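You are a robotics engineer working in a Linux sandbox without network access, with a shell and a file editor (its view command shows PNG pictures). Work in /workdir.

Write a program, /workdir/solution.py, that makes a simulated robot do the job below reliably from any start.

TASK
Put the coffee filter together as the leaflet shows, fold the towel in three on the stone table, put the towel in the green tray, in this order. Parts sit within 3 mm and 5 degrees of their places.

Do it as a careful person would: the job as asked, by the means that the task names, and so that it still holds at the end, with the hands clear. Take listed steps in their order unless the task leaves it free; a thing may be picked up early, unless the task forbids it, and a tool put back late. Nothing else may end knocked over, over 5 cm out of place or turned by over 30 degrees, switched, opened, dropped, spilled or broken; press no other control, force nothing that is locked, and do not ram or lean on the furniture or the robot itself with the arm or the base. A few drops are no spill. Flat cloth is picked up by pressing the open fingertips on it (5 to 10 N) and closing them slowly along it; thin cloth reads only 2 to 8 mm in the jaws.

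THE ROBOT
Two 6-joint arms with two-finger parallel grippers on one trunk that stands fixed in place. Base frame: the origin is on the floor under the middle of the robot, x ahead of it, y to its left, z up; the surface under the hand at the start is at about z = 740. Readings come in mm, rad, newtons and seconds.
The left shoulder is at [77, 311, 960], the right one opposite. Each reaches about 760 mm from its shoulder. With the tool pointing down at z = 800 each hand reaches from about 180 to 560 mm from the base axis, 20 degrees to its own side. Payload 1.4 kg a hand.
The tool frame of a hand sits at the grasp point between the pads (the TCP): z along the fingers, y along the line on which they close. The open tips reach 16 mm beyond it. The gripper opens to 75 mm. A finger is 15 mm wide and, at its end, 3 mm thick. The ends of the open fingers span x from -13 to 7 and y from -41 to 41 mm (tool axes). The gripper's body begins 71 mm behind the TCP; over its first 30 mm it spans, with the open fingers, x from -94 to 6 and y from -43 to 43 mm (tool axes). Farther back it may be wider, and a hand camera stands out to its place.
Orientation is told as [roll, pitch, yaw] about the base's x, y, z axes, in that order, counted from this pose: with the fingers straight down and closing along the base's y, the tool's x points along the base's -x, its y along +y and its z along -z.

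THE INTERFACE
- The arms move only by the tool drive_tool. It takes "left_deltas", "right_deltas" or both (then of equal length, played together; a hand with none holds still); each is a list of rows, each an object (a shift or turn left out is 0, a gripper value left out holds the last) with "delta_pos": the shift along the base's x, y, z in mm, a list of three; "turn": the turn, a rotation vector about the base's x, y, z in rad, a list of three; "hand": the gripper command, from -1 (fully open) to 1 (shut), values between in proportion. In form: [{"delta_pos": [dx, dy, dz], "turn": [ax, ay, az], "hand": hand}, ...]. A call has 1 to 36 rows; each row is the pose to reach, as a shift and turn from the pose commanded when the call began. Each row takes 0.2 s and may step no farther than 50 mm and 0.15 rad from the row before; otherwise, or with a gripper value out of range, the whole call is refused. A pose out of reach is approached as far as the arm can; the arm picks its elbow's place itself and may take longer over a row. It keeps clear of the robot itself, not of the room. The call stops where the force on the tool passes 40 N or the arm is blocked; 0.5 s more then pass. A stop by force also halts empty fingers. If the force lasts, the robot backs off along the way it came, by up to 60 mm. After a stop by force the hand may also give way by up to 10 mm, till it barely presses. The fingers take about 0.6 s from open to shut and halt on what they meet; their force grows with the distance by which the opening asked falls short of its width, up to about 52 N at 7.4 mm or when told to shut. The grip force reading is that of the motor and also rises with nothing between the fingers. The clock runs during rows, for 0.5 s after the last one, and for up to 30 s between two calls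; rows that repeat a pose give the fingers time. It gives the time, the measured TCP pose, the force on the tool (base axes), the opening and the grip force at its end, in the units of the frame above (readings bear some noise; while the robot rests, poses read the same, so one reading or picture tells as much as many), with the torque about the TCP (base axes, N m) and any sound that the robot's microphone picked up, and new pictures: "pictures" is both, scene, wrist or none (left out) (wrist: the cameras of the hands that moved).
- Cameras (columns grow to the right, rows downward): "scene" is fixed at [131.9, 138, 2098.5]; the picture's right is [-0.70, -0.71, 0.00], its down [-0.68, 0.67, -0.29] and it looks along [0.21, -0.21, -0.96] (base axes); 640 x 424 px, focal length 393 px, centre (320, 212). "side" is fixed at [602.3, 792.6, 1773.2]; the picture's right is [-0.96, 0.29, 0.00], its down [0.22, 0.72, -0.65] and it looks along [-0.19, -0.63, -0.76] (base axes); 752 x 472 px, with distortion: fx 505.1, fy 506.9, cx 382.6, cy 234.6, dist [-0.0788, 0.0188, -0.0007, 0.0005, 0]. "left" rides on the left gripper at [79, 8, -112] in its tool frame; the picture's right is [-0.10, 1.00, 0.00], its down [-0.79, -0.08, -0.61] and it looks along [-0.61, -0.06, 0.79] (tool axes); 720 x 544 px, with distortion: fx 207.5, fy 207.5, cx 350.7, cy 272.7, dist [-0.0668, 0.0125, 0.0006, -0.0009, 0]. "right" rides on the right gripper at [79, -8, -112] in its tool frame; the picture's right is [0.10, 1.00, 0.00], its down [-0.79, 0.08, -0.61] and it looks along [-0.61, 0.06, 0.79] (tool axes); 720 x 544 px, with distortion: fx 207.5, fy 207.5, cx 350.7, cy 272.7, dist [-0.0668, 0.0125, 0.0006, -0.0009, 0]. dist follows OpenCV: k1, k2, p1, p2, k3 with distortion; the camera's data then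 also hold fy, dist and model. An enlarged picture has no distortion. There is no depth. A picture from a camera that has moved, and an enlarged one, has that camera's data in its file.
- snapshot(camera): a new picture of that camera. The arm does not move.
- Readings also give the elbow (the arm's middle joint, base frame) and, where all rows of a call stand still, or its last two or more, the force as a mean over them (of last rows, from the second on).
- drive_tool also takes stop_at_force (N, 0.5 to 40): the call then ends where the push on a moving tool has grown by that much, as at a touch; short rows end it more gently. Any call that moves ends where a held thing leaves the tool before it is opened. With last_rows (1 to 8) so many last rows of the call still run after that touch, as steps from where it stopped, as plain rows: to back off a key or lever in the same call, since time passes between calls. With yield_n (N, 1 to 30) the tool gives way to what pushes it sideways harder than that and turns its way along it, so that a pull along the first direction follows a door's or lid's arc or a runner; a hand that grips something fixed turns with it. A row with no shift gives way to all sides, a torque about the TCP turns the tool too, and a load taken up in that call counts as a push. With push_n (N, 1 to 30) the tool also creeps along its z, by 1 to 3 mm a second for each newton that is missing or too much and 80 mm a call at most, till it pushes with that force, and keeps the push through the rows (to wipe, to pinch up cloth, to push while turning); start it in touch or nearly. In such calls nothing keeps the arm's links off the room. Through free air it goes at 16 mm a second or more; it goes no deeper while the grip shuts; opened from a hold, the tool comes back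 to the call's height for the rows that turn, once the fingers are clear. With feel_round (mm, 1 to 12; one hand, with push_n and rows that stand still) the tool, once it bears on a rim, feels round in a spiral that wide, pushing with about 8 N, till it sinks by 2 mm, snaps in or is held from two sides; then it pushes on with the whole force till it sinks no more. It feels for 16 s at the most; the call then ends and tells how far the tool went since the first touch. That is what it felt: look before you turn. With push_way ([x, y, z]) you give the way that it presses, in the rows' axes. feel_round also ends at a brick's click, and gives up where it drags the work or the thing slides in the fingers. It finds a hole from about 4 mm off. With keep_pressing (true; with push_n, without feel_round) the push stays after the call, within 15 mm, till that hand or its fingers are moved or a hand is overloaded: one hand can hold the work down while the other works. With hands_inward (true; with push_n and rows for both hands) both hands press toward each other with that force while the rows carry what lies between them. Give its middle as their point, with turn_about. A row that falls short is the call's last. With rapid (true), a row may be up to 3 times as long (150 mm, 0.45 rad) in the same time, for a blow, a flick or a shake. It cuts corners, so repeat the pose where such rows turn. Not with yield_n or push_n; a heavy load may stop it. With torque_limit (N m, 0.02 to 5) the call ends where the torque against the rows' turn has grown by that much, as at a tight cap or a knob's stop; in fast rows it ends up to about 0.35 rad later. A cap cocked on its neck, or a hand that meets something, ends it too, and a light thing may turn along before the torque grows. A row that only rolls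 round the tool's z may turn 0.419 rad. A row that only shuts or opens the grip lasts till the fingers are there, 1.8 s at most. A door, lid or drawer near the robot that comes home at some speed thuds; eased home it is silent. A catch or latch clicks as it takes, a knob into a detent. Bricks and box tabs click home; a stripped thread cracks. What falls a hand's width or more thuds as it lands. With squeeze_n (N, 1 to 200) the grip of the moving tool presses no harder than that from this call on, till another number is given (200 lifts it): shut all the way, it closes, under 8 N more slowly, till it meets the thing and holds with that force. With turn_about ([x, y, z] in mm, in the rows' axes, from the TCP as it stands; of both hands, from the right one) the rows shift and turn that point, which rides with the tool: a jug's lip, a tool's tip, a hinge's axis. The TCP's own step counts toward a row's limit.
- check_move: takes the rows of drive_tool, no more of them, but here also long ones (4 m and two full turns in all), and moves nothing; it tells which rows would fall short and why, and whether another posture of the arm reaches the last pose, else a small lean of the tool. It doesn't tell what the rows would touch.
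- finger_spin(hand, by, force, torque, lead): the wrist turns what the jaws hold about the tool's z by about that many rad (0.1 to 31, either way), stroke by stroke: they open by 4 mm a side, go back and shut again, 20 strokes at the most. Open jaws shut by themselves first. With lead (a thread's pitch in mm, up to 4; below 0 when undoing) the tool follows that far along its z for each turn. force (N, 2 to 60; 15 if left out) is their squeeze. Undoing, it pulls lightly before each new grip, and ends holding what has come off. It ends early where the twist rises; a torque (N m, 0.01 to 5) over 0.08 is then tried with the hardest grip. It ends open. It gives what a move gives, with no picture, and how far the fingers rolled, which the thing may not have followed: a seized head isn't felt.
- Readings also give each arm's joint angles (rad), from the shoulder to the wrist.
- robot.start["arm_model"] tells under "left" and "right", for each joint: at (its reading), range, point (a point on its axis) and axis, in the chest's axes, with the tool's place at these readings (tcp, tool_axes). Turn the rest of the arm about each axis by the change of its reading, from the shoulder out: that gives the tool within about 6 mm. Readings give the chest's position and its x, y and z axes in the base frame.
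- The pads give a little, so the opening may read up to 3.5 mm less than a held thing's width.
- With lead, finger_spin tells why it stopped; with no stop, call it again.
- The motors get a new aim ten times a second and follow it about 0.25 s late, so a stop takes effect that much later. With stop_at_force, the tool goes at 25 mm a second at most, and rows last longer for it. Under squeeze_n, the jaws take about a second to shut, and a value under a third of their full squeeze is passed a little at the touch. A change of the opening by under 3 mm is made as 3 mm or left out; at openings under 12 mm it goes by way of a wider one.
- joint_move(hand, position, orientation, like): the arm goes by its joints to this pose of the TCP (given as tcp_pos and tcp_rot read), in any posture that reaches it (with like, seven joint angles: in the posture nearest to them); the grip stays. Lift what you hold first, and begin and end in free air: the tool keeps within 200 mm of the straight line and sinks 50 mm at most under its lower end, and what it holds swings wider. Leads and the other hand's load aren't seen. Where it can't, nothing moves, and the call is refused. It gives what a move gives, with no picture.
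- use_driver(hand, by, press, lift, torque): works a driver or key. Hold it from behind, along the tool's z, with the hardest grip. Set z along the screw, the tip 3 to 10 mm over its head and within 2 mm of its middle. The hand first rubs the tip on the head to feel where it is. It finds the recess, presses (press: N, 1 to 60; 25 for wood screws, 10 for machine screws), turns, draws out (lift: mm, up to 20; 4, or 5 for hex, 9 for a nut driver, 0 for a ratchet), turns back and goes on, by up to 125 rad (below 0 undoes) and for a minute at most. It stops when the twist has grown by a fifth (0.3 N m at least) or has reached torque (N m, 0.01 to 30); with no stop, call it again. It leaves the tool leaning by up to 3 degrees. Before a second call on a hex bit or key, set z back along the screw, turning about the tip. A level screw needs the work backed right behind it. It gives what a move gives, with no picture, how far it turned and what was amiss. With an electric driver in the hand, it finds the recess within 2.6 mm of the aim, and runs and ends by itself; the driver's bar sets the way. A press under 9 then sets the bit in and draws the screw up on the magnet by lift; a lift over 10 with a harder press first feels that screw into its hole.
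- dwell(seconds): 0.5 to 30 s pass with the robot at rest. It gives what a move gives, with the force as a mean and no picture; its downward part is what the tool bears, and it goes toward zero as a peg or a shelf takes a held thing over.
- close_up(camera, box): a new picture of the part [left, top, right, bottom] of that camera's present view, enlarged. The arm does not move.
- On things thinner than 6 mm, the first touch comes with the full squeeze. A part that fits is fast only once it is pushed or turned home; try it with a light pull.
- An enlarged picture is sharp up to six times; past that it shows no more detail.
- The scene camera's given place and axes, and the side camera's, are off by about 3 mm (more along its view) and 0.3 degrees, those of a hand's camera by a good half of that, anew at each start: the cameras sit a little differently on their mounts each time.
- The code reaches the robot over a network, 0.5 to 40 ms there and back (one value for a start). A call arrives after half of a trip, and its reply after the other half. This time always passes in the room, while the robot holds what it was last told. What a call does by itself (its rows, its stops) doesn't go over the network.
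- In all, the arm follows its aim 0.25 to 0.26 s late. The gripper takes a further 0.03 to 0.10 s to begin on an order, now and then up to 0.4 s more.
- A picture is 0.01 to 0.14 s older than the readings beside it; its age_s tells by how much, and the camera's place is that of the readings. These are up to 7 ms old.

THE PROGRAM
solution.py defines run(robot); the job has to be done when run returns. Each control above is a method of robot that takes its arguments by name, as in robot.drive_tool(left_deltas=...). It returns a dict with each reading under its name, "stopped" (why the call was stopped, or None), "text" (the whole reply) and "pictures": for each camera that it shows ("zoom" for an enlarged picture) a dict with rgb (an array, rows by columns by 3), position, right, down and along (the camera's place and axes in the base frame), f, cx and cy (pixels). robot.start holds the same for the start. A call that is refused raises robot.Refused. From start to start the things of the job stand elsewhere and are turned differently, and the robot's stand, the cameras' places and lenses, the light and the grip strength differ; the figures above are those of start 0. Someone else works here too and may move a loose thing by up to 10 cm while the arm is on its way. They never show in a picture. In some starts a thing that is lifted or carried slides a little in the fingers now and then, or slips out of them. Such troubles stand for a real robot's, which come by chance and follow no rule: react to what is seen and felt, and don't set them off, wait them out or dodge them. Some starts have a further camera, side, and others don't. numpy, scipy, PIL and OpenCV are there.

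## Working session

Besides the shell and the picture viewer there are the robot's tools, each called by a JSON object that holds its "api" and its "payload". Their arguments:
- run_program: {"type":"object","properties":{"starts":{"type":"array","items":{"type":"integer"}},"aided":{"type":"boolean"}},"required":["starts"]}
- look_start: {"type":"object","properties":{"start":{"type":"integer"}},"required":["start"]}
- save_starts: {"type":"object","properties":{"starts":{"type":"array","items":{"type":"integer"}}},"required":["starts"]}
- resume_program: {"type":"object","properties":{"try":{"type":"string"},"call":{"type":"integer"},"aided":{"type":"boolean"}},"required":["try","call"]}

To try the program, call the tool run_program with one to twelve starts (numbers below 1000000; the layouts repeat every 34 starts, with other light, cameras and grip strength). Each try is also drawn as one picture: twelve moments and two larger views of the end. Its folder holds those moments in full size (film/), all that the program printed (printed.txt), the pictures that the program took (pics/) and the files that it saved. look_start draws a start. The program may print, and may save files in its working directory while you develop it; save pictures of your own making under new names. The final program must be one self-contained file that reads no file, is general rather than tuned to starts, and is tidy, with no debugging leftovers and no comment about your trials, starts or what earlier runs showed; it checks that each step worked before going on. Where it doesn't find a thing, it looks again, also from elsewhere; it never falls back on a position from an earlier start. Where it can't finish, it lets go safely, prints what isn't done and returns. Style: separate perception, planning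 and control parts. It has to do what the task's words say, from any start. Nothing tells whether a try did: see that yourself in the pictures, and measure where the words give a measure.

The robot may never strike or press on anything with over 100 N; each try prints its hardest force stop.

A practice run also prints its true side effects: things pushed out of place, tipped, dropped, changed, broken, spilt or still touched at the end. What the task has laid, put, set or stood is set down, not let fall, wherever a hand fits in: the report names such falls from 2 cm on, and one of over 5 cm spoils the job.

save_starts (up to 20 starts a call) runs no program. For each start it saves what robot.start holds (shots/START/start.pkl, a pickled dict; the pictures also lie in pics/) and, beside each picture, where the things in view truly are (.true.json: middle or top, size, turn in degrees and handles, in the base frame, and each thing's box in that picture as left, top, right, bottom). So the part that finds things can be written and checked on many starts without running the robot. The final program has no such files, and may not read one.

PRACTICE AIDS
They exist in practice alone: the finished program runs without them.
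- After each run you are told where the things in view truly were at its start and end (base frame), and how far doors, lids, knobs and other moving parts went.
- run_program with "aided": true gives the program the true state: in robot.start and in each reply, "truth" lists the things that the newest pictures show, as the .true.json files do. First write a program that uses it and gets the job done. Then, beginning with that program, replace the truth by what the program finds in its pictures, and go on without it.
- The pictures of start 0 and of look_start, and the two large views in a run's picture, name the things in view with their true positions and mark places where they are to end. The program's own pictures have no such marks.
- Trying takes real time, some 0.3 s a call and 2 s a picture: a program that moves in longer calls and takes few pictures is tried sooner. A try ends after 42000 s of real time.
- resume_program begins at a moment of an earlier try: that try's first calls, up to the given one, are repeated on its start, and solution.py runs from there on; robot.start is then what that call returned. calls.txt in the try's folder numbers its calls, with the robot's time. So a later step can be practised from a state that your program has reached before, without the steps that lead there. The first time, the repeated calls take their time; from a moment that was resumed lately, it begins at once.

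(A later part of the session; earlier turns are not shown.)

```bash
cd /workdir; cat src/m_towel_job.py; cat dev/tw.py dev/e18.py dev/harness.py dev/cl0.py dev/cl1.py
```

```text
# ======================================================================== the job: the towel

class TowelJob:
    """Open the towel, fold it in three and lay it in the tray.

    The towel is opened by going from hold to hold. Hung from one hand, its lowest point is a corner;
    laid from two corners, it shows the others; laid from the corners of a short edge, it lies flat.
    """

    SPAN = TOWEL_WIDTH - 2 * Pinch.BITE

    def __init__(self, bench):
        self.bench, self.rig = bench, bench.rig
        self.hands = ClothHands(bench)
        self.planner = TowelPlanner(bench.room, self.rig)
        self.folds, self.older, self.cornered = 0, None, {}
        self.spans, self.by_hem, self.lays = (0.0, 0.0), False, 0

    def run(self):
        troubles = []
        for _ in range(45):
            held = self.hands.holding()
            try:
                if (self.from_table, self.from_one_hand, self.from_both_hands)[len(held)]():
                    return
            except Failure as trouble:
                troubles.append(trouble)
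                if len(troubles) > 8:
                    raise
                self.put_down()
        raise Failure("the towel does not come to lie right")

    # ---- looking

    def cloth_in(self, camera, view, middle, half):
        room = self.bench.room
        return Cloth(view, middle, half, lambda xy: (room.table.distance(xy) > 40) | (room.board.distance(xy) < 4),
                     self.bench.table_colours[camera])

    def look(self, camera, middle, half):
        """The cloth round a place, in an enlarged picture."""
        ring = at(middle + half * heading(np.arange(16) * np.pi / 8), TABLE_Z)
        return self.cloth_in(camera, self.rig.close_up(camera, ring), middle, half)

    def survey(self):
        """The whole towel, wherever it lies, with the hands out of the way."""
        self.bench.park()
        view = self.rig.picture("scene")
        if self.bench.find_again(view):
            self.planner = TowelPlanner(self.bench.room, self.rig)
        cloth = self.cloth_in("scene", view, self.bench.table.middle, 520.0)
        if not cloth.tips:
            raise Failure("the towel is not to be seen")
        middle, radius = cv2.minEnclosingCircle(cloth.points.astype(np.float32))
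        return self.look("scene", np.array(middle), radius + 65)

    # ---- handling

    def go(self, choices, step=40.0, **options):
        """Follow the first of these ways that is clear."""
        self.hands.carry(self.planner.first_fit(choices, step), step, **options)

    def take(self, pinches):
        """Pinch, trying a hand that misses once more; lets go of all if one stays empty."""
        held = self.hands.pinch(pinches)
        missed = {side: pinch.deeper() for side, pinch in pinches.items() if side not in held}
        if missed:
            self.hands.let_go(missed)
            held += self.hands.pinch(missed)
        for side, pinch in pinches.items():
            self.older, self.cornered[side] = OTHER[side], pinch.edge.flat or pinch.edge.breadth < 36
            if side not in held:
                self.planner.missed.append(pinch.edge.point)
        if len(held) < len(pinches):
            self.hands.let_go(pinches)
        self.by_hem, self.lays = False, 0
        return len(held) == len(pinches)

    def both_hold(self):
        return len(self.hands.holding()) == 2

    def put_down(self):
        """Lower what the hands still hold to the table and let go."""
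        sides = self.hands.holding()
        if sides:
            middle = np.mean([self.hands.tip(side)[:2] for side in sides], axis=0)
            ways = ({side: [self.hands.stance(side) * [1, 1, 0, 1, 1]
                            + stance(share * (self.planner.lane.point(-130, 0) - middle), TABLE_Z + height, 0)]
                     for side in sides} for height in (25, 70, 140) for share in (1.0, 0.6, 0.3, 0.0))
            way = next((way for way in ways if self.planner.fits(way, 40.0)), None)
            if way:
                self.hands.carry(way)
            self.hands.let_go(sides)

    def spread(self):
        """Lift the towel with both hands, draw it taut and lay it toward the robot; gives the hands' span."""
        planner, hands = self.planner, self.hands
        span, most = self.spans
        z = TABLE_Z + hang_depth(span) + 30
        self.go(planner.gathers({side: hands.stance(side) for side in SIDES}, z, max(span - 30, min(span, 215))))
        along, aside = planner.lane.local(hands.tip("left") / 2 + hands.tip("right") / 2)
        for span in np.linspace(span, most, int(np.ceil((most - span) / 28)) + 1):
            if not self.both_hold():
                return None
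            way = planner.abreast([(along, aside, z, span)])
            if not planner.fits(way):
                break
            hands.carry(way)
            if hands.tension() > 3.5:
                break
        span = hands.span() - 5
        self.spans = (span, span)
        self.go(itertools.chain(planner.lays(span), planner.lays(max(span - 50, 215))))
        return span if self.both_hold() else None

    # ---- the next step, by how the towel is held

    def from_table(self):
        """Go on with the towel as it lies; tells whether the job is done."""
        planner, cloth = self.planner, self.survey()
        folds, self.folds = self.folds, 0
        hem = self.planner.far_hem(cloth)
        pinches = hem and planner.hem_pinches(hem)
        if folds == 2 and cloth.is_folded():
            if self.bench.slab("tray").distance(cloth.points).max() < 0:
                return True
            self.into_tray(cloth)
        elif pinches and folds == 1 and cloth.has_first_fold(hem):
            self.second_fold(hem, pinches)
        elif pinches:
            self.by_hem, self.spans = self.take(pinches), (self.SPAN - 10, self.SPAN + 40)
        else:
            self.take(dict([planner.first_pinch(cloth)]))
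        return False

    def from_one_hand(self):
        """Let the towel hang, lay its lower end out and take that with the other hand."""
        planner, hands = self.planner, self.hands
        side, = hands.holding()
        other = OTHER[side]
        self.bench.park([other])
        first, last = planner.tail_line(side)
        hands.carry({side: [hands.raised(side, TABLE_Z + 160)] + planner.through(side, [(first, CORNER_HANG_Z)])[side]})
        if not hands.holding([side]):
            return
        self.rig.stand({other: [0.0]})
        view = self.rig.close_up(other, around(hands.tip(side) - [0, 0, 300], 190))
        length = float(np.clip(hang_length(view, hands.tip(side), self.bench.table_colours[other]) - 20, 200, 430))
        keep = length > 340
        hands.carry(planner.through(side, [(first, TABLE_Z + length + 25),
                                           (first + 0.3 * (last - first), TABLE_Z + length - 35),
                                           (last, TABLE_Z + max(length - 235, 30))] + [(last, TABLE_Z + 30)] * (not keep)))
        if not keep:
            hands.let_go([side])
            self.bench.park([side])
        spot = first + 0.15 * (last - first)
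        self.go(planner.lookouts(other, spot), 45.0, openings={other: FULL_OPENING}, best_tilt=0.35)
        cloth = self.look(other, spot, 160.0)
        pinch = cloth.tips and planner.pinch_at(other, cloth.tip(unit(first - last)), hands.stance(side) if keep else None)
        if not pinch:
            raise Failure("the towel's lower end cannot be taken")
        self.take({other: pinch})
        self.spans = (length - 60, min(length + 40, 440))

    def from_both_hands(self):
        """Lay the towel out. Fold it if it lies flat; otherwise take a better corner."""
        span = self.spread()
        if span is None:
            return
        cloth = self.look("scene", self.planner.lane.point(-90, 0), 260.0)
        hem, self.lays = self.planner.far_hem(cloth), self.lays + 1
        if hem and span < TOWEL_WIDTH:
            self.first_fold(hem, span)
        elif not self.by_hem or self.lays > 1:
            stances = {side: self.hands.stance(side) for side in SIDES}
            side, pinch, partners = self.planner.next_pinch(cloth, stances, self.older, self.cornered)
            self.hands.let_go([side])
            self.by_hem = self.take({side: pinch}) and partners
            self.spans = (205.0, 275.0) if partners else (max(self.hands.span() - 30, 205.0), 440.0)

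    def first_fold(self, hem, span):
        """Turn the third that hangs from the hands back over the middle one."""
        end = -THIRD - Pinch.INSET - 12
        self.hands.carry(self.planner.abreast([(along, 0, z, span) for along, z in (
            (NEAR + 35, TABLE_Z + 85), (end - 35, TABLE_Z + 42), (end, TABLE_Z + 12))], hem_frame(hem)), 25.0)
        self.folds = 1 if self.both_hold() else 0
        self.hands.let_go(SIDES)

    def second_fold(self, hem, pinches):
        """Turn the far third toward the robot over the other two."""
        self.folds = 1
        if self.take(pinches):
            end = NEAR + Pinch.INSET + 15
            self.hands.carry(self.planner.abreast([(along, 0, z, self.SPAN) for along, z in (
                (-Pinch.INSET - 18, TABLE_Z + 38), (-THIRD / 2 - 12, TABLE_Z + 78), (-THIRD, TABLE_Z + 96),
                (-1.45 * THIRD, TABLE_Z + 80), (end + 20, TABLE_Z + 45), (end, TABLE_Z + 15))], hem_frame(hem)), 25.0)
            self.folds = 2 if self.both_hold() else 0
            self.hands.let_go(SIDES)

    def into_tray(self, cloth):
        """Take the folded towel by one end and draw it down into the tray."""
        self.folds = 2
        side, pinch, way = self.planner.tray_way(cloth.box())
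        if self.take({side: pinch}):
            self.hands.carry({side: way}, 25.0)
            self.hands.let_go([side], pinch.width)
exec(open('/workdir/dev/vis.py').read())
DEV={}
def posts_from_truth(B):
    T=B.rig.robot.truth; B.posts=[(*(np.array(T[n]['centre'])+toff(B))[:2],32.,895. if 'cup' in n else 825.) for n in T if 'filter' in n and 'board' not in n and 'leaflet' not in n]
def tcorners(J): return np.array(J.rig.robot.truth['towel']['own_corners'])+toff(J.bench)
def put(im,txt): cv2.putText(im,txt,(4,432),0,.8,(0,0,0),4); cv2.putText(im,txt,(4,432),0,.8,(255,255,255),2)
_look=TowelJob.look
def dev_look(self,camera,*a,**k):
    c=_look(self,camera,*a,**k); spy=self.rig.robot; v=self.rig.true_view(camera,View(spy.last['pictures']['zoom'])); t=spy.truth['towel']; C=tcorners(self); tag=sys._getframe(1).f_code.co_name.replace('from_','')[:4]+str(self.folds)
    im,P0=draw_cloth(c,v,''); f=441/len(im); im=cv2.resize(im,(441,441)); P=lambda p:tuple(int(a*f) for a in P0(p))
    put(im,'%d #%d %s o%.2f'%(start_no(),spy.n,tag,t['lies_open']))
    for i,p in enumerate(C): cv2.putText(im,str(i),P(p),0,.7,(255,0,255),2)
    TowelJob.im=(im,P,'top_%03d.png'%spy.n); cv2.imwrite(TowelJob.im[2],im[...,::-1])
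    print('LOOK #%d'%spy.n,tag,np.c_[self.planner.lane.local(C),C[:,2]-740].astype(int).tolist(),[int(norm(C[i]-C[i-1])) for i in range(4)],t['lies_open'],t['top_z'],'hems',len(c.hems()),{k:v for k,v in t.items() if k not in('name','centre','corners','own_corners','lies_open','top_z','box')} or '')
    pickle.dump((v,t,self.bench.slabs,toff(self.bench),c.grid.origin,c.grid.count,self.bench.table_colours[camera],self.planner.lane,tag),open('look_%03d.pkl'%spy.n,'wb'))
    return c
TowelJob.look=dev_look
_pinch=ClothHands.pinch
def dev_pinch(self,pinches):
    if hasattr(TowelJob,'im'):
        im,P,f=TowelJob.im
        for h,p in pinches.items():
            d=left_of(heading(p.yaw))*p.width/2; cv2.line(im,P(p.xy-d),P(p.xy+d),(0,0,0),3); cv2.putText(im,h[0].upper(),P(p.xy+d),0,.8,(0,0,0),2)
        cv2.imwrite(f,im[...,::-1])
    held=_pinch(self,pinches)
    for h,p in pinches.items():
        print('PINCH #%d'%self.rig.robot.n,h,'flat' if p.edge.flat else 'tip','b%d w%d'%(p.edge.breadth,p.width),'op',self.arms[h].opening,'tilt %.2f'%np.arccos(-self.arms[h].aim[1][2,2]),'err',np.r_[(self.tip(h)[:2]-p.xy)@np.c_[heading(p.yaw),left_of(heading(p.yaw))],self.tip(h)[2]-740])
        if DEV.get('shots') and p.edge.flat: shot(self.bench,self,h,'',45)
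    return held
ClothHands.pinch=dev_pinch
def side_top(J,tag,P=None,rad=330):
    B=J.bench; B.rig.rest(); side_view(B.rig.robot,at(J.planner.lane.point(-90,0),930) if P is None else P,rad); im=B.rig.robot.last['pictures']['zoom']['rgb']; w=im.shape[1]; im=cv2.resize(im[:,w//2-236:w//2+236],(441,441))
    im=np.clip(im*1.3,0,255).astype(np.uint8); put(im,'%d #%d %s'%(start_no(),B.rig.robot.n,tag)); cv2.imwrite('top_%03d.png'%B.rig.robot.n,im[...,::-1])
def holds(J):
    C=tcorners(J); return {h:(int(np.linalg.norm(C-J.hands.tip(h),axis=1).argmin()),int(np.linalg.norm(C-J.hands.tip(h),axis=1).min()),J.rig.arms[h].opening) for h in J.hands.holding(SIDES)}
_hl=hang_length
def hang_length(view,tip,table):
    L=_hl(view,tip,table); J=DEV['J']; C=tcorners(J); print('HANG #%d est %d true %d'%(J.rig.robot.n,L,tip[2]-C[:,2].min()),holds(J))
    pickle.dump((view,tip,table,C),open('hang_%03d.pkl'%J.rig.robot.n,'wb')); return L
_spread=TowelJob.spread
def dev_spread(self):
    a=self.spans; DEV['T']=[]; s=_spread(self); self.rig.picture('scene'); print('SPREAD #%d'%self.rig.robot.n,np.round(a),s and int(s),holds(self),DEV['T']); return s
TowelJob.spread=dev_spread
_ten=ClothHands.tension
def dev_ten(self):
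    t=_ten(self); DEV['T'].append((int(self.span()),round(float(t),1))); return t
ClothHands.tension=dev_ten
_press=ClothHands.press
def dev_press(self,w,sq):
    if sq>20: print('STIFF',{h:self.arms[h].opening for h in w})
    _press(self,w,sq)
ClothHands.press=dev_press
_pd=TowelJob.put_down
def dev_pd(self):
    import traceback; e=sys.exc_info(); spy=self.rig.robot
    print('TROUBLE #%d'%spy.n,e[1],'>'.join(f.name for f in traceback.extract_tb(e[2]) if 'dev_' not in f.name))
    self.rig.robot=None; pickle.dump(self,open('trouble_%03d.pkl'%spy.n,'wb')); self.rig.robot=spy; _pd(self)
TowelJob.put_down=dev_pd
_sv=TowelJob.survey
def dev_sv(self):
    self.bench.park()
    if self.folds: checkpoint(self,self.rig,'f%d_%d'%(self.folds,self.rig.robot.n+1))
    if self.rig.robot.t>DEV.get('limit',1e9): raise SystemError('time')
    return _sv(self)
TowelJob.survey=dev_sv
def first_only(self,hem):
    DEV['n1']=DEV.get('n1',0)+1; return DEV['n1']>1
Cloth.has_first_fold=first_only
def is_folded(self):
    DEV['n2']=DEV.get('n2',0)+1
    if DEV['n2']>1: raise SystemError('done')
    return True
Cloth.is_folded=is_folded
def run(robot):
    B=begin(robot); F=FD['J']=FilterJob(B)
    try: F.run()
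    except Failure as e: print('FILTERFAIL',e); B.park(); B.rig.picture('scene'); posts_from_truth(B)
    note(F,'END'); B.park(); checkpoint(B,B.rig,'filter'); DEV['limit']=B.rig.robot.t+330
    J=DEV['J']=TowelJob(B); J.run()


# ---- development harness
import os, sys, time, pickle
np.set_printoptions(precision=1,suppress=True,linewidth=170)
def start_no(): return int(os.getcwd().split('_start')[1].split('_')[0])
def _register():
    import types
    m=types.ModuleType(__name__); m.__dict__.update(globals()); sys.modules[__name__]=m
class Spy:
    def __init__(s,robot):
        _register()
        s.r=robot; s.start=robot.start; s.Refused=robot.Refused; s.n=0; s.t0=time.time(); s.t=0
        s.truth={t['name']:t for t in robot.start.get('truth',[])}
        sys.stdout=open('log.txt','w',buffering=1)
    def __getattr__(s,name):
        if name.startswith('__'): raise AttributeError(name)
        def call(**kw):
            r=getattr(s.r,name)(**kw); s.n+=1; s.last=r; s.t=r.get('time_s',s.t)
            for t in r.get('truth',[]): s.truth[t['name']]=t
            notes=[l for l in r.get('text','').split('\n') if not l.startswith(('time_s','left_','right_','chest','left joints allow','right joints allow','taken','every row')) and 'of its own' not in l and l.strip()]
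            if name=='drive_tool':
                print('#%d t=%.0f/%.0f'%(s.n,s.t,time.time()-s.t0),*['%s[%d] %s F%s op %s'%(h[0],len(kw[h+'_deltas']),r[h+'_tcp_pos'],r[h+'_contact_force'],r[h+'_opening']) for h in SIDES if h+'_deltas' in kw],{k:v for k,v in kw.items() if 'deltas' not in k} or '',*[n[:220] for n in notes])
            elif notes and name!='dwell': print('#%d'%s.n,name,*[n[:220] for n in notes])
            return r
        return call
def checkpoint(obj,rig,name):
    spy=rig.robot; rig.stand({'left':[None]}); rig.robot=None
    pickle.dump((obj,spy.n,spy.truth),open('ck_%s.pkl'%name,'wb')); rig.robot=spy; print('CHECKPOINT',name,spy.n)
def restore(robot,run,name):
    _register()
    obj,n,truth=pickle.load(open('/workdir/runs/%s_start%d/ck_%s.pkl'%(run,start_no(),name),'rb'))
    spy=Spy(robot); spy.n=n; spy.truth=truth; obj.rig.robot=spy; return obj
def side_view(spy,P,rad):
    if not hasattr(Spy,'sv'): Spy.sv=View(spy.start['pictures']['side'] if 'side' in spy.start.get('pictures',{}) else spy.snapshot(camera='side')['pictures']['side'])
    v=Spy.sv; u=v.project(np.array(P,float)); h=v.size*np.clip(2*rad*v.focal[0]/norm(v.position-P)/v.size[1],1/6,.95)/2; u=np.clip(u,h,v.size-h)
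    spy.close_up(camera='side',box=[int(a) for a in np.r_[u-h,u+h]])
def toff(B):
    T=B.rig.robot.truth; return at((B.slabs['tray'][:2]-T['green tray']['centre'][:2]+B.slabs['board'][:2]-T['coffee filter board']['centre'][:2])/2,0)
def look(B,rad=260,park=True,tag=''):
    if park: B.park()
    spy=B.rig.robot; z=B.rig.close_up('scene',around(spy.truth['towel']['centre'],rad)); t=spy.truth['towel']; C=np.array(t['own_corners'])
    print('LOOK #%d'%spy.n,tag,C.astype(int).tolist(),[int(norm(C[i]-C[i-1])) for i in range(4)],t['lies_open'],t['top_z'],{k:v for k,v in t.items() if k not in('name','centre','corners','own_corners','lies_open','top_z','box')} or '')
    g=Grid((430,B.mid),300,1.25); im=sample(z.rgb,g.pixels(z,741))[::-1,::-1].copy(); cv2.putText(im,'%d #%d %s'%(start_no(),spy.n,tag),(5,20),0,.7,(255,255,0),2); cv2.imwrite('top_%03d.png'%spy.n,im[...,::-1])
    pickle.dump((z,t,B.slabs,toff(B)),open('look_%03d.pkl'%spy.n,'wb'))
    return C+toff(B),np.array(t['centre'])+toff(B)
def begin(robot):
    spy=Spy(robot); rig=Rig(spy); B=Bench(rig); s=start_no()
    mis,scene,shots=B.calibrate(); pickle.dump((scene,shots,spy.truth),open('cal.pkl','wb'))
    print('CAL',{k:(len(v),round(float(np.median(v)),2)) for k,v in mis.items()},*[np.r_[np.degrees(a.errors.values[:6]),a.errors.values[6:]] for a in rig.arms.values()],B.slabs['tray'][:2]-spy.truth['green tray']['centre'][:2],B.slabs['board'][:2]-spy.truth['coffee filter board']['centre'][:2])
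    B.mid=(B.slabs['tray'][1]+90+B.slabs['board'][1]-65)/2
    checkpoint(B,rig,'cal'); return B
def shot(B,H,h,tag,rad=60):
    z=B.rig.close_up(h,around(H.tip(h),rad)); im=cv2.resize(z.rgb,(360,272),interpolation=cv2.INTER_AREA); cv2.putText(im,'%s %s %.1f'%(h[0],tag,B.rig.arms[h].opening),(3,260),0,.6,(255,255,0),1); cv2.imwrite('w_%03d.png'%B.rig.robot.n,im[...,::-1])
def sshot(B,P,rad,tag):
    B.rig.rest(); side_view(B.rig.robot,P,rad); im=cv2.resize(B.rig.robot.last['pictures']['zoom']['rgb'],(433,272),interpolation=cv2.INTER_AREA)[:,36:396].copy(); cv2.putText(im,tag,(3,260),0,.6,(255,255,0),1); cv2.imwrite('w_%03d.png'%B.rig.robot.n,im[...,::-1])
def far_pair(C):
    pair=max(((0,1),(2,3)),key=lambda p:C[p[0],0]+C[p[1],0]); i,j=sorted(pair,key=lambda i:-C[i,1]); return C[i,:2],C[j,:2]
def grab(B,H,spots,**kw):
    held=H.pinch(spots,**kw)
    for k in range(3):
        miss={h:spots[h] for h in spots if h not in held}
        if not miss: break
        print('MISS',list(miss)); H.let_go(list(miss)); held+=H.pinch(miss,**kw)
    return held
```

```bash
cd /workdir; cat src/dd_parts.py src/l_filter_job.py
```

```text
# ======================================================================== perception: the filter's parts

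class Kind:
    """A part's measures, from its foot: its round top face, its grip and its seat above the cup's foot."""

    def __init__(self, name, radius, level, height, grip_width, grip_level, seat):
        self.name, self.radius, self.level, self.height = name, radius, level, height
        self.grip_width, self.grip_level, self.seat = grip_width, grip_level, seat


CUP = Kind("cup", 27.25, 58.0, 58.0, 56.0, 38.0, 0.0)
CHAMBER = Kind("chamber", 27.25, 68.0, 68.0, 56.0, 48.0, 51.0)
PLUNGER = Kind("plunger", 22.35, 3.0, 50.0, 13.0, 46.0, 58.0)
LID = Kind("lid", 27.25, 8.0, 26.0, 16.0, 21.0, 112.0)
TUBES, BORE = (CUP, CHAMBER), 25.7


class Part:
    """A part in its place: the middle of its round top face, and its axis."""

    def __init__(self, kind, centre, axis=UP, seen=0.0):
        self.kind, self.centre, self.axis, self.seen = kind, np.array(centre, float), unit(axis), seen

    @property
    def tilt(self):
        return float(np.arccos(np.clip(self.axis[2], -1, 1)))

    @property
    def lowest(self):
        return self.point(0)[2] - 24 * np.sin(self.tilt)

    def point(self, level):
        return self.centre + (level - self.kind.level) * self.axis

    def moved(self, turn, shift):
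        return Part(self.kind, turn @ self.centre + shift, turn @ self.axis, self.seen)

    def post(self):
        """An upright cylinder round the part: x, y, radius and top."""
        slant = np.sin(self.tilt)
        return (*self.point(self.kind.height / 2)[:2], self.kind.radius + slant * self.kind.height / 2,
                self.point(self.kind.height)[2] + slant * self.kind.radius)


class Sight:
    """A picture of steel parts. Their tops mirror the bluish ceiling, and the tubes are dark inside."""

    def __init__(self, view, table):
        colours = Colours(view, table, 1.0)
        self.view = view
        self.shine = np.clip((colours.blue - colours.red) / 0.15, -0.3, 1.5) * (1 - colours.tray)
        self.dark = -np.log(colours.relative.mean(axis=-1) + 0.03) / 2

    def discs(self, middle):
        """The rays from the camera to the round steel faces near a place, the clearest first."""
        grid = Grid(middle, 280, 2.0)
        shine = np.clip(1.5 * sample(self.shine, grid.pixels(self.view, BOARD_Z + 35)), 0, 1)
        radii = np.hypot(*np.mgrid[-19:20, -19:20]) * grid.step
        inside, ring = (cv2.filter2D(shine, -1, (mask / mask.sum()).astype(np.float32))
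                        for mask in (radii < 23, (radii > 31) & (radii < 38)))
        score, rays = cv2.GaussianBlur(inside - 1.2 * ring, (0, 0), 2), []
        while score.max() > 0.2 and len(rays) < 7:
            cell = cv2.minMaxLoc(score)[3]
            rays.append(unit(at(grid.world(cell), BOARD_Z + 35) - self.view.position))
            cv2.circle(score, cell, 19, 0, -1)
        return rays

    def shows_knob(self, plunger):
        """Whether the round edge of the plunger's knob shows against the smooth inside of the chamber."""
        spokes = at(heading(np.arange(24) * np.pi / 12), 0)[:, None] * np.arange(4.0, 7.6, 0.5)[:, None]
        rings = (plunger.point(PLUNGER.height) + at(shift, 0) + spokes
                 for shift in itertools.product(range(-5, 6), repeat=2))
        return any(np.percentile(np.ptp(sample(self.dark, self.view.project(ring)), axis=1), 15) > 0.1 for ring in rings)

    def track(self, guess, reach, depth, slant, arc=np.pi, bore=False):
        """A part fitted to the edge of its top face, or of its bore, on the arc that faces the camera.

        The guess may be off by reach sideways, depth along its axis and slant in tilt.
        """
        view, cue, radius = (self.view, self.dark, BORE) if bore else (self.view, self.shine, guess.kind.radius)
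        x = first = np.r_[guess.centre, guess.axis[:2] / guess.axis[2]]
        angles = np.linspace(-arc, arc, 90, endpoint=False)[:, None]

        def misfit(x):
            axis = unit([x[3], x[4], 1])
            hits = view.position + rays * ((x[:3] - view.position) @ axis / (rays @ axis))[:, None]
            return np.linalg.norm(hits - x[:3], axis=1) - radius

        for search in np.geomspace(reach, 1.2, 4):
            axis = unit([x[3], x[4], 1])
            aside = unit(np.cross(axis, view.position - x[:3]))
            spokes = np.cos(angles) * np.cross(aside, axis) + np.sin(angles) * aside
            radii = radius + np.arange(-search - 1, search + 1, 0.1)
            pixels = view.project(x[:3] + spokes[:, None] * radii[:, None])
            sums = np.cumsum(sample(cue, pixels), axis=1) / 10
            inner, outer = sums[:, 10:-10] - sums[:, :-20], sums[:, 20:] - sums[:, 10:-10]
            drop = (inner - outer) * soft((inner - 0.25) / 0.3)
            good = (drop.max(axis=1) > 0.22) & view.sees(x[:3] + radius * spokes, 8)
            if good.sum() < 12:
                return Part(guess.kind, guess.centre, guess.axis)
            rays = view.rays(pixels[good, drop.argmax(axis=1)[good] + 10])
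            x = fit(misfit, x, first, [reach, reach, depth, slant, slant], search / 5, 4)
        return Part(guess.kind, x[:3], [x[3], x[4], 1], float(np.sum(abs(misfit(x)) < 0.35)) / len(angles))


# ======================================================================== the job: the filter

def best_worth(row):
    return max(map(by_worth, row.values()), default=-np.inf)


class FilterJob:
    """Stack the chamber on the cup, lower the plunger into it and put the lid on."""

    ORDER = (CUP, CHAMBER, PLUNGER, LID)
    TOPS = (None, CUP, CHAMBER, CHAMBER, LID)

    def __init__(self, bench):
        self.bench, self.rig = bench, bench.rig
        self.planner = FilterPlanner(self.rig.arms, bench.slab("tray"), bench.slab("board"))
        self.arm = self.planner.arm
        self.side = self.arm.side
        self.loose, self.cup, self.built, self.sited = {}, None, 0, False

    def run(self):
        for _ in range(14):
            if not self.loose:
                self.survey()
            if self.built < 4 and not self.advance():
                self.loose = {}
            if self.built == 4:
                self.bench.posts = [self.top().post()]
                return
        raise Failure(f"the {self.ORDER[self.built].name} does not go into its place")

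    def advance(self):
        """Bring the next part to its place, or nearer to it; tells whether all is still known."""
        planner, part = self.planner, self.loose[self.ORDER[self.built]]
        others = self.others(part.kind)
        if part.kind is CUP:
            fit_to_build = planner.can_build(part, others)
            limit = np.inf if not fit_to_build else -1 if self.sited else planner.drawback(part) - 25
            move = self.relocation(part, lambda spot: planner.drawback(spot) < limit and planner.can_build(spot, others))
            if move or not fit_to_build:
                self.sited = True
                return self.relocate(part, move)
            self.book(part)
            return True
        goal = seated(part.kind, self.cup)
        attitudes = self.grasp(part, goal)
        if attitudes is None:
            return self.relocate(part, self.relocation(part, lambda spot: len(planner.grasps(spot, goal, others)) > 8))
        return self.add(part, *attitudes)

    # ---- what stands where

    def top(self):
        return seated(self.TOPS[self.built], self.cup)

    def others(self, kind):
        return [part for part in self.loose.values() if part.kind is not kind] + ([self.top()] if self.built else [])

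    def safe_z(self):
        return max([part.post()[3] for part in self.others(None)] + [BOARD_Z + CHAMBER.height + 8]) + 22

    def restack(self, top):
        """Take the place of the whole stack from that of its top part."""
        self.cup = Part(CUP, top.point(CUP.level - top.kind.seat), top.axis)

    def book(self, top):
        self.loose.pop(self.ORDER[self.built], None)
        self.built += 1
        self.restack(top)

    def look(self, middle, radius):
        return Sight(self.rig.close_up(self.side, around(middle, radius)), self.bench.table_colours[self.side])

    def look_at(self, part, reach):
        return self.look(part.centre, part.kind.radius + reach + 12).track(part, reach, 4.0, 0.1)

    def viewpoints(self, point, count):
        """Take the hand to one place after another from which it sees a point."""
        for route in itertools.islice(self.planner.look_routes(point, self.safe_z() + 25, self.others(None)), count):
            if self.rig.play(route.paths({self.side: FULL_OPENING})):
                yield

    def sightings(self):
        """Rays to round steel faces: from the scene camera, then from the hand at several places."""
        board, colours = self.planner.board, self.bench.table_colours
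        self.bench.park()
        sight = Sight(self.rig.close_up("scene", around(at(board.middle, BOARD_Z), 250)), colours["scene"])
        yield sight.view.position, sight.discs(board.middle)
        for along in (-110, 0, 110):
            for _ in self.viewpoints(at(board.point(along, 0), BOARD_Z + 70), 1):
                sight = Sight(self.rig.picture(self.side), colours[self.side])
                yield sight.view.position, sight.discs(board.middle)

    def identify(self, eye, ray, roles):
        """For each role (a kind and the height of its foot), the worth and the fit of the round face on a ray."""
        guesses = [Part(kind, eye + ray * (BOARD_Z - 2 + foot + kind.level - eye[2]) / ray[2]) for kind, foot in roles]
        middle = np.mean([guess.centre for guess in guesses], axis=0)
        rows = []
        for _ in self.viewpoints(middle, 3):
            sight = self.look(middle, 80)
            fits = [sight.track(guess, 11.0, 8.0, 0.25) for guess in guesses]
            rows.append({role: (self.planner.likeness(part, role[1]), part) for role, part in zip(roles, fits)})
            if best_worth(rows[-1]) > 0.6 or len(rows) > 1 and max(part.seen for part in fits) < 0.15:
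                break
        return max(rows, key=best_worth, default={})

    def roles(self, built):
        """What is to be seen when so many parts are in place: the loose ones and the top of the stack."""
        top = [(self.TOPS[built], self.TOPS[built].seat)] if built else []
        return [(kind, 0.0) for kind in self.ORDER[built:]] + top

    def survey(self):
        """Find the loose parts and the stack, on which the next part may have come to lie."""
        states = [self.built, self.built + 1] if self.built > 1 else [0, 2] if self.built else [0]
        roles, rows = list(dict.fromkeys(role for built in states for role in self.roles(built))), []
        for eye, rays in self.sightings():
            for ray in rays:
                if any(norm(np.cross(max(row.values(), key=by_worth)[1].centre - eye, ray)) < 22 for row in rows):
                    continue
                row = self.identify(eye, ray, roles)
                if best_worth(row) > 0.3:
                    rows.append(row)
                    if self.adopt(states[0], rows):
                        return
            if self.adopt(states[-1], rows):
                return
        raise Failure("a part of the filter is not to be found upright")

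    def adopt(self, built, rows):
        """Take it that so many parts are in place, if the faces found bear that out."""
        roles = self.roles(built)
        choices = [[row[role] for row, role in zip(order, roles)] for order in itertools.permutations(rows, len(roles))]
        best = max(choices, key=lambda choice: sum(map(by_worth, choice)), default=None)
        if best is None or min(map(by_worth, best)) < 0.2:
            return False
        parts = [part for _, part in best]
        if built > self.built and not self.in_place(self.ORDER[built - 1], parts[-1]):
            if self.ORDER[built - 1] is PLUNGER:
                return False
            self.loose, self.cup = {part.kind: part for part in parts}, self.planner.standing(CUP, parts[-1].point(0))
            return True
        self.loose, self.built = {part.kind: part for part in parts[:4 - built]}, built
        if built:
            self.restack(parts[-1])
        return True

    def in_place(self, kind, top):
        """Whether the part just added sits right, judged by a fit to the top of the stack."""
        ground = max(self.planner.standing(CUP, top.centre).point(0)[2], self.cup.point(0)[2])
        slant = min(top.tilt, norm(top.axis - self.cup.axis))
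        if top.seen < 0.5 or slant > 0.06 or top.point(-top.kind.seat)[2] > ground + 5:
            return False
        if kind is not PLUNGER:
            return True
        plunger = Part(PLUNGER, top.point(PLUNGER.seat + PLUNGER.level - CHAMBER.seat), top.axis)
        return any(self.look(top.centre, 45).shows_knob(plunger) for _ in self.viewpoints(top.centre, 2))

    # ---- handling

    def pad(self):
        position, axes = self.arm.pose
        return position + axes @ PAD

    def placed(self, held):
        position, axes = self.arm.pose
        return held.moved(axes, position)

    def gripped(self, part):
        position, axes = self.arm.pose
        return part.moved(axes.T, -axes.T @ position)

    def holding(self, kind):
        return abs(self.arm.opening - kind.grip_width + 1.5) < 4

    def travel(self, position, axes, hanging, opening=None):
        """Go over all parts to a pose, with something that hangs this far below the TCP."""
        z = self.safe_z() + hanging
        start, first_axes = self.arm.aim
        poses = [(at(start, max(z, start[2])), first_axes), (at(position, max(z, position[2])), axes, opening),
                 (position, axes)]
        return self.rig.play({self.side: through(self.arm.aim, poses)})

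    def pick(self, part, axes):
        """Take a part and lift it; gives it in the tool's frame, or None."""
        kind, rig, side = part.kind, self.rig, self.side
        self.travel(part.point(kind.height + 22) - axes @ PAD, axes, 20, jaw_width(kind))
        found = self.look_at(part, 9.0)
        if found.seen < 0.5:
            rig.shift(side, (self.safe_z() + 25 - self.pad()[2]) * UP)
            fits = (self.look_at(part, 9.0) for _ in self.viewpoints(part.centre, 2))
            found = next((other for other in fits if other.seen >= 0.5), None)
            if found is None:
                return None
            self.travel(found.point(kind.height + 22) - axes @ PAD, axes, 20, jaw_width(kind))
        rig.nudge(side, PAD, found.point(kind.height + 22), 1.5)
        rig.shift(side, found.point(kind.grip_level) - self.pad(), stop_at_force=12.0)
        rig.nudge(side, PAD, found.point(kind.grip_level), 1.2, 3)
        held = self.gripped(found)
        rig.stand({side: [0.0]}, squeeze_n=20.0)
        rig.stand({side: [0.0] * 2}, squeeze_n=45.0)
        rig.shift(side, 20 * found.axis)
        held = self.in_hand(held, 5.0)
        if held is None:
            self.release(kind)
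        return held

    def in_hand(self, held, reach, sight=None):
        """The held part anew in the tool's frame, or None if the hand has lost it."""
        if not self.holding(held.kind):
            return None
        part = self.placed(held)
        found = (sight or self.look(part.centre, 50)).track(part, reach, reach, reach / 30, bore=held.kind in TUBES)
        return self.gripped(found) if found.seen > 0.35 else held

    def release(self, kind):
        """Open the fingers and draw them up, clear of all parts."""
        self.rig.stand({self.side: [20.0 if kind is PLUNGER else jaw_width(kind)] * 2})
        self.rig.shift(self.side, max(self.safe_z() + 12 - self.pad()[2], 30) * UP)

    def set_down(self, held, axes, goal):
        """Stand the held part on a free spot; tells whether it stands there."""
        axes = turn_onto(axes @ held.axis, UP) @ axes
        position = goal.point(14) - axes @ held.point(0)
        if norm(goal.centre - self.placed(held).centre) > 70:
            self.travel(position, axes, held.kind.grip_level + 12)
        else:
            self.rig.move(self.side, position, axes, step=15.0)
        if self.holding(held.kind):
            self.rig.nudge(self.side, held.point(0), goal.point(10), 2.0)
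            self.rig.shift(self.side, -13 * UP, stop_at_force=10.0)
        self.release(held.kind)
        self.loose[held.kind] = self.look_at(goal, 8.0)
        return self.loose[held.kind].seen > 0.5

    def grasp(self, part, goal):
        """The best attitudes for taking a part to its goal that the robot itself finds free, or None."""
        for take, give in self.planner.grasps(part, goal, self.others(part.kind))[:30]:
            grip = part.point(part.kind.grip_level - 3) - take @ PAD
            if self.rig.is_clear({self.side: [(at(grip, SAFE_Z), take, None), (grip, take, None)]}):
                return take, give
        return None

    def relocation(self, part, suits):
        """The first spot that suits a part, with the attitudes that take it there, or None."""
        spots = filter(suits, self.planner.spots(part, self.others(part.kind)))
        for spot in itertools.islice(spots, 0, 40, 4):
            attitudes = self.grasp(part, spot)
            if attitudes:
                return spot, *attitudes
        return None

    def relocate(self, part, move):
        if move is None:
            raise Failure(f"the hand cannot bring the {part.kind.name} to a good place")
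        spot, take, give = move
        held = self.pick(part, take)
        return held is not None and self.set_down(held, give, spot)

    def hover(self, held, axes, under, offset):
        """Bring the held part's foot to this offset from the stack's rim, and fit both anew.

        None stands for a part that is lost from the hand or from sight.
        """
        far = offset[2] > 15
        leeway = (9.0, 2.0, 0.01, 1.4) if far else (2.5, 0.7, 0.01, 1.1) if offset[2] > 0 else (3.0, 2.0, 0.03, 2.2)
        self.rig.move(self.side, under.centre + offset - axes @ held.point(0), axes, step=15.0)
        for _ in range(3):
            self.rig.nudge(self.side, held.point(0), under.centre + offset, 2.5 if far else 0.9)
            if not self.holding(held.kind):
                return None, under
            rise = max(offset[2] + held.kind.level, 0) / 2
            sight = self.look(under.centre + rise * UP, 44 + rise / 2)
            if far or held.kind is CHAMBER:
                held = self.in_hand(held, 4.0, sight)
            under = sight.track(under, *leeway)
            if under.seen < 0.4:
                return held, None
            if far or norm((self.placed(held).point(0) - under.centre - offset)[:2]) < 1.0:
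                break
        return held, under

    def slip_on(self, held, axes, under):
        """Lean the chamber or the lid, dip its low edge into the rim, sweep that to the wall and lower it."""
        out, up = unit(at(-axes[:2, 0], 0)), under.axis
        held, under = self.hover(held, rotation(0.09 * np.cross(UP, out)) @ axes, under, 6 * up - 4.5 * out)
        if held is not None and under is not None:
            for depth, ahead, tries in ((0.3, -4.5, 2), (1.0, 2.5, 4), (5.5, 2.5, 2)):
                self.rig.nudge(self.side, held.point(0), under.centre - depth * up + ahead * out, 1.3, tries)
            held = self.in_hand(held, 3.0)
        return held, under

    def lower_into(self, held, axes, under):
        """Lower the plunger down the middle of the chamber till it is just over the floor."""
        held, under = self.hover(held, axes, under, 5 * under.axis)
        if held is not None and under is not None:
            floor = (PLUNGER.seat - CHAMBER.seat - CHAMBER.height) * under.axis
            self.rig.nudge(self.side, held.point(0), under.centre - 7 * under.axis, 1.5, 2)
            for depth in (0.5, 0.85, 0.85):
                way = under.centre + depth * floor - self.placed(held).point(0)
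                if way[2] < -3:
                    self.rig.shift(self.side, way, stop_at_force=12.0)
            if (self.placed(held).point(0) - under.centre - floor)[2] < 15:
                held, found = self.hover(held, self.arm.aim[1], under, floor + 4 * under.axis)
                under = found or under
        return held, under

    def add(self, part, take, give):
        """Take a loose part and seat it on the stack; tells whether all is still known."""
        kind, held, under = part.kind, self.pick(part, take), self.top()
        if held is None:
            return False
        del self.loose[kind]
        self.travel(under.centre + 28 * UP - give @ held.point(0), give, kind.grip_level + 12)
        for attempt in range(5):
            held, under = self.hover(held, turn_onto(give @ held.axis, under.axis) @ give, under, 28 * UP)
            if held is None or under is None:
                break
            self.restack(under)
            if self.built == 1 and attempt and not self.planner.stands_firm(self.cup):
                break
            insert = self.lower_into if kind is PLUNGER else self.slip_on
            held, under = insert(held, turn_onto(give @ held.axis, under.axis) @ give, under)
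            if held is None or under is None:
                break
            self.restack(under)
            error = self.placed(held).point(0) - seated(kind, self.cup).point(0)
            ahead = error[:2] @ unit(-give[:2, 0])
            if error[2] < 8 if kind is PLUNGER else error[2] < 4.5 + attempt / 2 and ahead > -1:
                return self.leave(kind)
            self.rig.shift(self.side, (under.centre[2] + 20 - self.placed(held).point(0)[2]) * UP)
        if self.holding(kind):
            self.rig.shift(self.side, 25 * UP)
            self.set_down(held, take, self.planner.spots(part, self.others(kind))[0])
        else:
            self.release(kind)
        return False

    def leave(self, kind):
        """Let go of a part on the stack and see how it sits; one that sits badly counts as loose again."""
        self.release(kind)
        top = self.look_at(seated(self.TOPS[self.built + 1], self.cup), 9.0)
        if self.in_place(kind, top):
            self.book(top)
            return True
        self.loose[kind] = top
        return top.seen > 0.5 and kind is not PLUNGER
```

```bash
cd /workdir; cat dev/fl.py dev/t9.py dev/t19.py dev/off.py dev/S.py dev/mk.sh dev/lg.sh dev/tops.sh dev/z_wrap.py dev/vis.py dev/t10.py; grep -n "self.room" src/fa_plan_filter.py src/l_filter_job.py
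```

```text
TN={'cup':'plain filter cup','chamber':'pierced filter chamber','plunger':'filter plunger','lid':'filter lid'}
_track=Sight.track; FD={'ims':{},'J':None}
def track(self,guess,*a,**kw):
    p=_track(self,guess,*a,**kw); J=FD['J']; spy=J.rig.robot; n=spy.n; view=self.view
    if n not in FD['ims']: FD['ims']={n:np.clip(view.rgb*1.4,0,255).astype(np.uint8),'k':0}; FD['rec']=[]
    im=FD['ims'][n]; k=FD['ims']['k']; FD['ims']['k']+=1
    for q,col in ((guess,(255,255,0)),(p,(0,255,0) if p.seen>.3 else (255,0,0))):
        R=turn_onto(UP,q.axis)
        for u in view.project(q.centre+at(heading(np.arange(0,6.28,.2))*q.kind.radius,0)@R.T): cv2.circle(im,(int(u[0]),int(u[1])),2,col,-1)
    cv2.putText(im,'%d #%d %s %.2f t%.1f'%(start_no(),n,p.kind.name,p.seen,np.degrees(p.tilt)),(5,58+28*k),0,.9,(255,255,255),2); cv2.imwrite('p_%03d.jpg'%n,im[...,::-1])
    t=spy.truth.get(TN[p.kind.name]); e=p.point(p.kind.height/2)-t['centre']-toff(J.bench) if t else None
    if p.seen>.25 or a[0]<10: print('TRACK #%d'%n,p.kind.name,'seen %.2f'%p.seen,'moved',p.centre-guess.centre,'tilt %.1f/%s'%(np.degrees(p.tilt),t and t['tilt']),'err',e)
    FD['rec'].append((guess,a,p))
    if FD.get('save'): pickle.dump((view,J.bench.table_colours[J.side],FD['rec'],dict(spy.truth),toff(J.bench),J.arm.pose),open('p_%03d.pkl'%n,'wb'))
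    return p
Sight.track=track
def note(J,tag,x=0,side=False):
    T=J.rig.robot.truth
    if not T: return
    c=np.array(T[TN['cup']]['centre']); 
    if side: side_view(J.rig.robot,c+[0,0,60],70); cv2.imwrite('s_%03d.png'%J.rig.robot.n,J.rig.robot.last['pictures']['zoom']['rgb'][...,::-1])
    else: J.rig.robot.snapshot(camera=J.side)
    c=np.array(T[TN['cup']]['centre'])
    print('NOTE #%d'%J.rig.robot.n,tag,np.round(x,1),{n[:3]:((np.array(T[TN[n]]['centre'])-c).astype(int).tolist(),T[TN[n]]['tilt']) for n in TN if n!='cup' and TN[n] in T and norm((np.array(T[TN[n]]['centre'])-c)[:2])<30},'cup',c,T[TN['cup']]['tilt'])
def logged(cls,name):
    f=getattr(cls,name)
    def g(s,*a,**k):
        r=f(s,*a,**k); print('STEP',name,[getattr(getattr(x,'kind',x),'name','') for x in a[:1]],r if isinstance(r,(bool,np.bool_)) else '','built',s.built,[k.name for k in s.loose]); return r
    setattr(cls,name,g)
for _n in ('survey','add','relocate','leave','in_place'): logged(FilterJob,_n)
_knob=Sight.shows_knob
def shows_knob(self,p):
    r=_knob(self,p); n=FD['J'].rig.robot.n; pickle.dump((self.view,FD['J'].bench.table_colours[FD['J'].side],p),open('k_%03d.pkl'%n,'wb')); print('STEP knob',r); return r
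Sight.shows_knob=shows_knob
for _n in ('slip_on','lower_into'):
    def _w(f,n=_n):
        def g(J,*a):
            h,u=f(J,*a)
            note(J,n,-99 if h is None or u is None else (J.placed(h).point(0)-u.point(h.kind.seat-u.kind.seat))); return h,u
        return g
    setattr(FilterJob,_n,_w(getattr(FilterJob,_n)))
from off import *
N={'plain filter cup':CUP,'pierced filter chamber':CHAMBER,'filter plunger':PLUNGER,'filter lid':LID}
for s in range(34):
    T,rig,B,sc=setup(s); t0=time.time()
    if B.slabs['tray'] is None: B.slabs['tray']=np.array([400,-400,0.])
    P=FilterPlanner(rig.arms,B.slab('tray'),B.slab('board')); parts={}
    for n,k in N.items():
        c=np.array(T[n]['centre']); l=P.board.local(c); ex=abs(l)-[150,65]; d=P.board.along*np.sign(l[0]) if ex[0]>ex[1] else P.board.across*np.sign(l[1])
        t=np.radians(T[n]['tilt']); ax=at(d*np.sin(t),np.cos(t)); parts[k]=Part(k,c+ax*(k.level-k.height/2),ax)
    cup=parts.pop(CUP); out=[]; O=list(parts.values())
    tl=lambda a,p:'%.1f'%np.arccos(-a[:,2]@p.axis)
    ok=P.can_build(cup,O); lim=P.drawback(cup)-25 if ok else np.inf
    g=next((g for g in itertools.islice((g for g in P.spots(cup,O) if P.drawback(g)<lim and P.can_build(g,O)),0,40,4) if P.grasps(cup,g,O)),None)
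    if g is None and not ok: print(s,'NO SITE',np.isfinite(P.holds(cup,O,35)[1]).sum()); continue
    if g: out.append('cup moves %d tilt %s'%(norm(g.point(29)-cup.point(29)),tl(P.grasps(cup,g,O)[0][0],cup))); cup=g
    out.append('d%d r%d'%(P.drawback(cup),norm(cup.centre[:2]-P.arm.kinematics.base)))
    st=[cup]
    for k in (CHAMBER,PLUNGER,LID):
        p=parts.pop(k); G=P.grasps(p,seated(k,cup),list(parts.values())+st[-1:]); a=G[0] if G else None
        out.append(k.name+' '+('NONE h%d'%np.isfinite(P.holds(p,list(parts.values())+st[-1:],35)[1]).sum() if a is None else tl(a[0],p)+' y%.1f n%d'%(wrap(yaw_of(a[0])-P.arm.kinematics.bearing(p.centre)),len(G)))+' v%d'%len(list(P.look_routes(p.centre,900,list(parts.values())+st[-1:]))))
        if k is not PLUNGER: st.append(seated(k,cup))
    print(s,P.arm.side[0],*out,'%.1fs'%(time.time()-t0))
from off import *
for s in map(int,sys.argv[1:] or range(34)):
    T,rig,B,sc=setup(s); rig.is_clear=lambda p:True; t0=time.time()
    b=B.slab('board'); 
    P=TowelPlanner(B.room,rig)
    if P.lane is None: print(s,'no lane'); continue
    out=[s,P.lane.middle.round(),round(P.lane.angle,2),int(P.lane.width)]
    for h in SIDES:
        try: f,l=P.tail_line(h); out+=[f.round(),l.round()]
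        except Failure as e: out.append(str(e))
    try: h,p,w=P.tray_way(Rect(P.lane.point(-185,0),P.lane.angle+np.pi/2,280,125)); out+=[h,w[2].round(2),w[-1][:2].round()]
    except Failure as e: out.append(str(e))
    print(*out,'%.1fs'%(time.time()-t0))
from S import *
class R0:
    def __init__(s,st): s.start=st
def setup(s):
    T=truth(s); st=start(s); rig=Rig(R0(st)); B=Bench(rig)
    sc=View(st['pictures']['scene'])
    def slab(n,tn):
        if tn in T: return np.r_[T[tn]['centre'][:2],np.radians(T[tn]['yaw']+90)]
        return find_slab(sc,n)
    B.slabs={'tray':slab('tray','green tray'),'board':slab('board','coffee filter board')}
    B.table=table_frame(B.slab("tray"),B.slab("board"))
    for h in SIDES: rig.arms[h].aim=B.rest_pose(h)
    posts=[(*T[n]['centre'][:2],32.,895. if 'cup' in n else 825.) for n in T if 'filter' in n and 'board' not in n]
    B.posts=posts
    return T,rig,B,sc
# loads the current src modules into one namespace:  from S import *
import glob as _g, json, os, pickle, sys, time, glob
for _f in sorted(_g.glob('/workdir/src/*.py')): exec(compile(open(_f).read(),_f,'exec'),globals())
np.set_printoptions(precision=2,suppress=True,linewidth=170)
def truth(s):
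    th={}
    for f in glob.glob(f'/workdir/shots/{s%34}/pics/*.true.json'):
        for t in json.load(open(f))['things']: th[t['name']]=t
    return th
def start(s): return pickle.load(open(f'/workdir/shots/{s}/start.pkl','rb'))
def loadv(f):
    f=f[:-4] if f.endswith('.png') else f
    j=f+'.json' if os.path.exists(f+'.json') else os.path.join(os.path.dirname(f),'000_'+f.split('_')[-1]+'.json')
    c=json.load(open(j)); c['rgb']=cv2.imread(f+'.png')[:,:,::-1].copy(); return View(c)
def save_montage(ims,cols,W=None,f='/workdir/dev/m.png'):
    if W: ims=[cv2.resize(i,(W,int(i.shape[0]*W/i.shape[1])),interpolation=cv2.INTER_AREA) for i in ims]
    ims=[np.dstack([i]*3) if i.ndim==2 else i for i in ims]
    H=max(i.shape[0] for i in ims); W=max(i.shape[1] for i in ims)
    ims=[np.pad(i,((0,H-i.shape[0]),(0,W-i.shape[1]),(0,0))) for i in ims]; ims+=[ims[0]*0]*(-len(ims)%cols)
    cv2.imwrite(f,np.vstack([np.hstack(ims[i:i+cols]) for i in range(0,len(ims),cols)])[:,:,::-1])
sys.modules['<run_path>']=sys.modules[__name__]
def scatter(x,y,c,title='',W=480):
    im=np.full((W,W,3),255,np.uint8); x,y=np.asarray(x,float),np.asarray(y,float)
    if not len(x): return im
    lo=np.array([x.min(),y.min()]); hi=np.array([x.max(),y.max()])+1e-6; P=lambda a,b:(int(35+(a-lo[0])/(hi[0]-lo[0])*(W-45)),int(W-25-(b-lo[1])/(hi[1]-lo[1])*(W-50)))
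    for k in (0,1):
        st=10**np.floor(np.log10(hi[k]-lo[k])); st=st/5 if (hi[k]-lo[k])/st<2 else st/2 if (hi[k]-lo[k])/st<5 else st
        for t in np.arange(np.ceil(lo[k]/st)*st,hi[k],st):
            a,b=(P(t,lo[1]),P(t,hi[1])) if k==0 else (P(lo[0],t),P(hi[0],t)); cv2.line(im,a,b,(220,220,220)); cv2.putText(im,'%g'%round(t,4),(a[0]-12,W-8) if k==0 else (0,a[1]+4),0,.4,(0,0,0))
    for a,b,k in zip(x,y,np.broadcast_to(c,x.shape)): cv2.circle(im,P(a,b),2,[(0,0,255),(255,0,0),(0,160,0),(0,0,0)][int(k)],-1)
    cv2.putText(im,title,(40,15),0,.5,(0,0,0)); return im
#!/bin/bash
# usage: mk.sh [dev files...] -> solution.py = src/*.py + dev files
cd /workdir/dev; if [ $# -gt 0 ]; then cat $(LC_ALL=C ls ../src/*.py) "$@" z_wrap.py; else cat $(LC_ALL=C ls ../src/*.py); fi > /workdir/solution.py; python3 -m py_compile /workdir/solution.py
#!/bin/bash
# lg.sh RUN pattern [starts]
cd /workdir; r=$1; p=$2; shift; shift
for d in $(ls -d runs/${r}_start* | sort -V); do s=${d##*start}; if [ $# -gt 0 ] && [[ ! " $* " =~ " $s " ]]; then continue; fi; echo "== $s"; grep -E "$p" $d/log.txt | cut -c1-${W:-130}; grep -A40 "^EXC" $d/log.txt | grep -E '^  File|Failure|Error' | sed 's/.*, in //' | tr '\n' '>' | cut -c1-220; done
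#!/bin/bash
# tops.sh RUN cols width : one row of top views per start
cd /workdir; python3 - "$@" <<'P'
import sys,glob,cv2,numpy as np
run,cols,W=sys.argv[1],int(sys.argv[2]),int(sys.argv[3]); rows=[]; sel=sys.argv[4:]
for d in sorted(glob.glob(f'runs/{run}_start*')):
    if sel and d.split('start')[1] not in sel: continue
    ims=[cv2.resize(cv2.imread(f),(W,W),interpolation=cv2.INTER_AREA) for f in sorted(glob.glob(d+'/top_*.png'))]
    if not ims: continue
    ims+=[ims[0]*0]*(-len(ims)%cols); rows+=[np.hstack(ims[i:i+cols]) for i in range(0,len(ims),cols)]
cv2.imwrite('dev/m.png',np.vstack(rows))
P

_run=run
def run(robot):
    import traceback
    try: _run(robot)
    except Exception: print('EXC',traceback.format_exc())
def draw_cloth(c,view,tag='',size=None):
    im=np.clip(sample(view.rgb,c.grid.pixels(view,742))*1.4,0,255).astype(np.uint8); n=c.grid.count
    cv2.drawContours(im,cv2.findContours(c.mask.astype(np.uint8),cv2.RETR_EXTERNAL,cv2.CHAIN_APPROX_NONE)[0],-1,(0,255,255),1); im=im[::-1,::-1].copy()
    P=lambda p:tuple(int(round(n-1-a)) for a in c.grid.cells(p))
    for e in c.tips: cv2.line(im,P(e.point),P(e.point+e.outward*12),(0,0,255),2)
    for e in c.ends:
        col=(0,255,0) if e.corner>.6 else (255,255,0); cv2.line(im,P(e.point),P(e.point+e.outward*15),col,2); cv2.line(im,P(e.point),P(e.point+e.body*25),col,1)
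        cv2.putText(im,'%d/%d%s'%(e.corner*100,e.stripe,'' if e.bare>.5 else 'c'),P(e.point+e.outward*25+[0,30]),0,.42,col,1)
    cv2.putText(im,'%s A%.2f'%(tag,c.area/380/280),(4,18),0,.6,(255,255,255),2)
    return im,P
from S import *
import glob,pickle,sys,types
import S
sys.modules.setdefault('solution',S)
class U(pickle.Unpickler):
    def find_class(s,m,n):
        return getattr(S,n) if hasattr(S,n) and not m.startswith('numpy') else super().find_class(m,n)
def load(f): return U(open(f,'rb')).load()
if __name__=='__main__':
  for f in sorted(glob.glob('../runs/019_start*/p_*.pkl')):
    view,tc,rec,T,off,pose=load(f)
    print(f[8:],'tilt %.2f'%np.arccos(-pose[1][2,2]),[(p.kind.name,a[0],round(p.seen,2),np.round((p.centre-pose[0])@pose[1]).tolist()) for g,a,p in rec if a[0]<10])
src/fa_plan_filter.py:46:        self.arms, self.board, self.room = arms, board, Room(tray, board)
src/fa_plan_filter.py:56:            space = np.nan_to_num(self.room.ball_space(self.arm, arm_balls(self.arm, position, axes)))
src/fa_plan_filter.py:99:        lane_side = np.sign(self.board.local(self.room.tray.middle)[1])
src/fa_plan_filter.py:115:                route = Route(self.room, self.arms, {self.arm.side: way}, 45.0, 0.25)
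```

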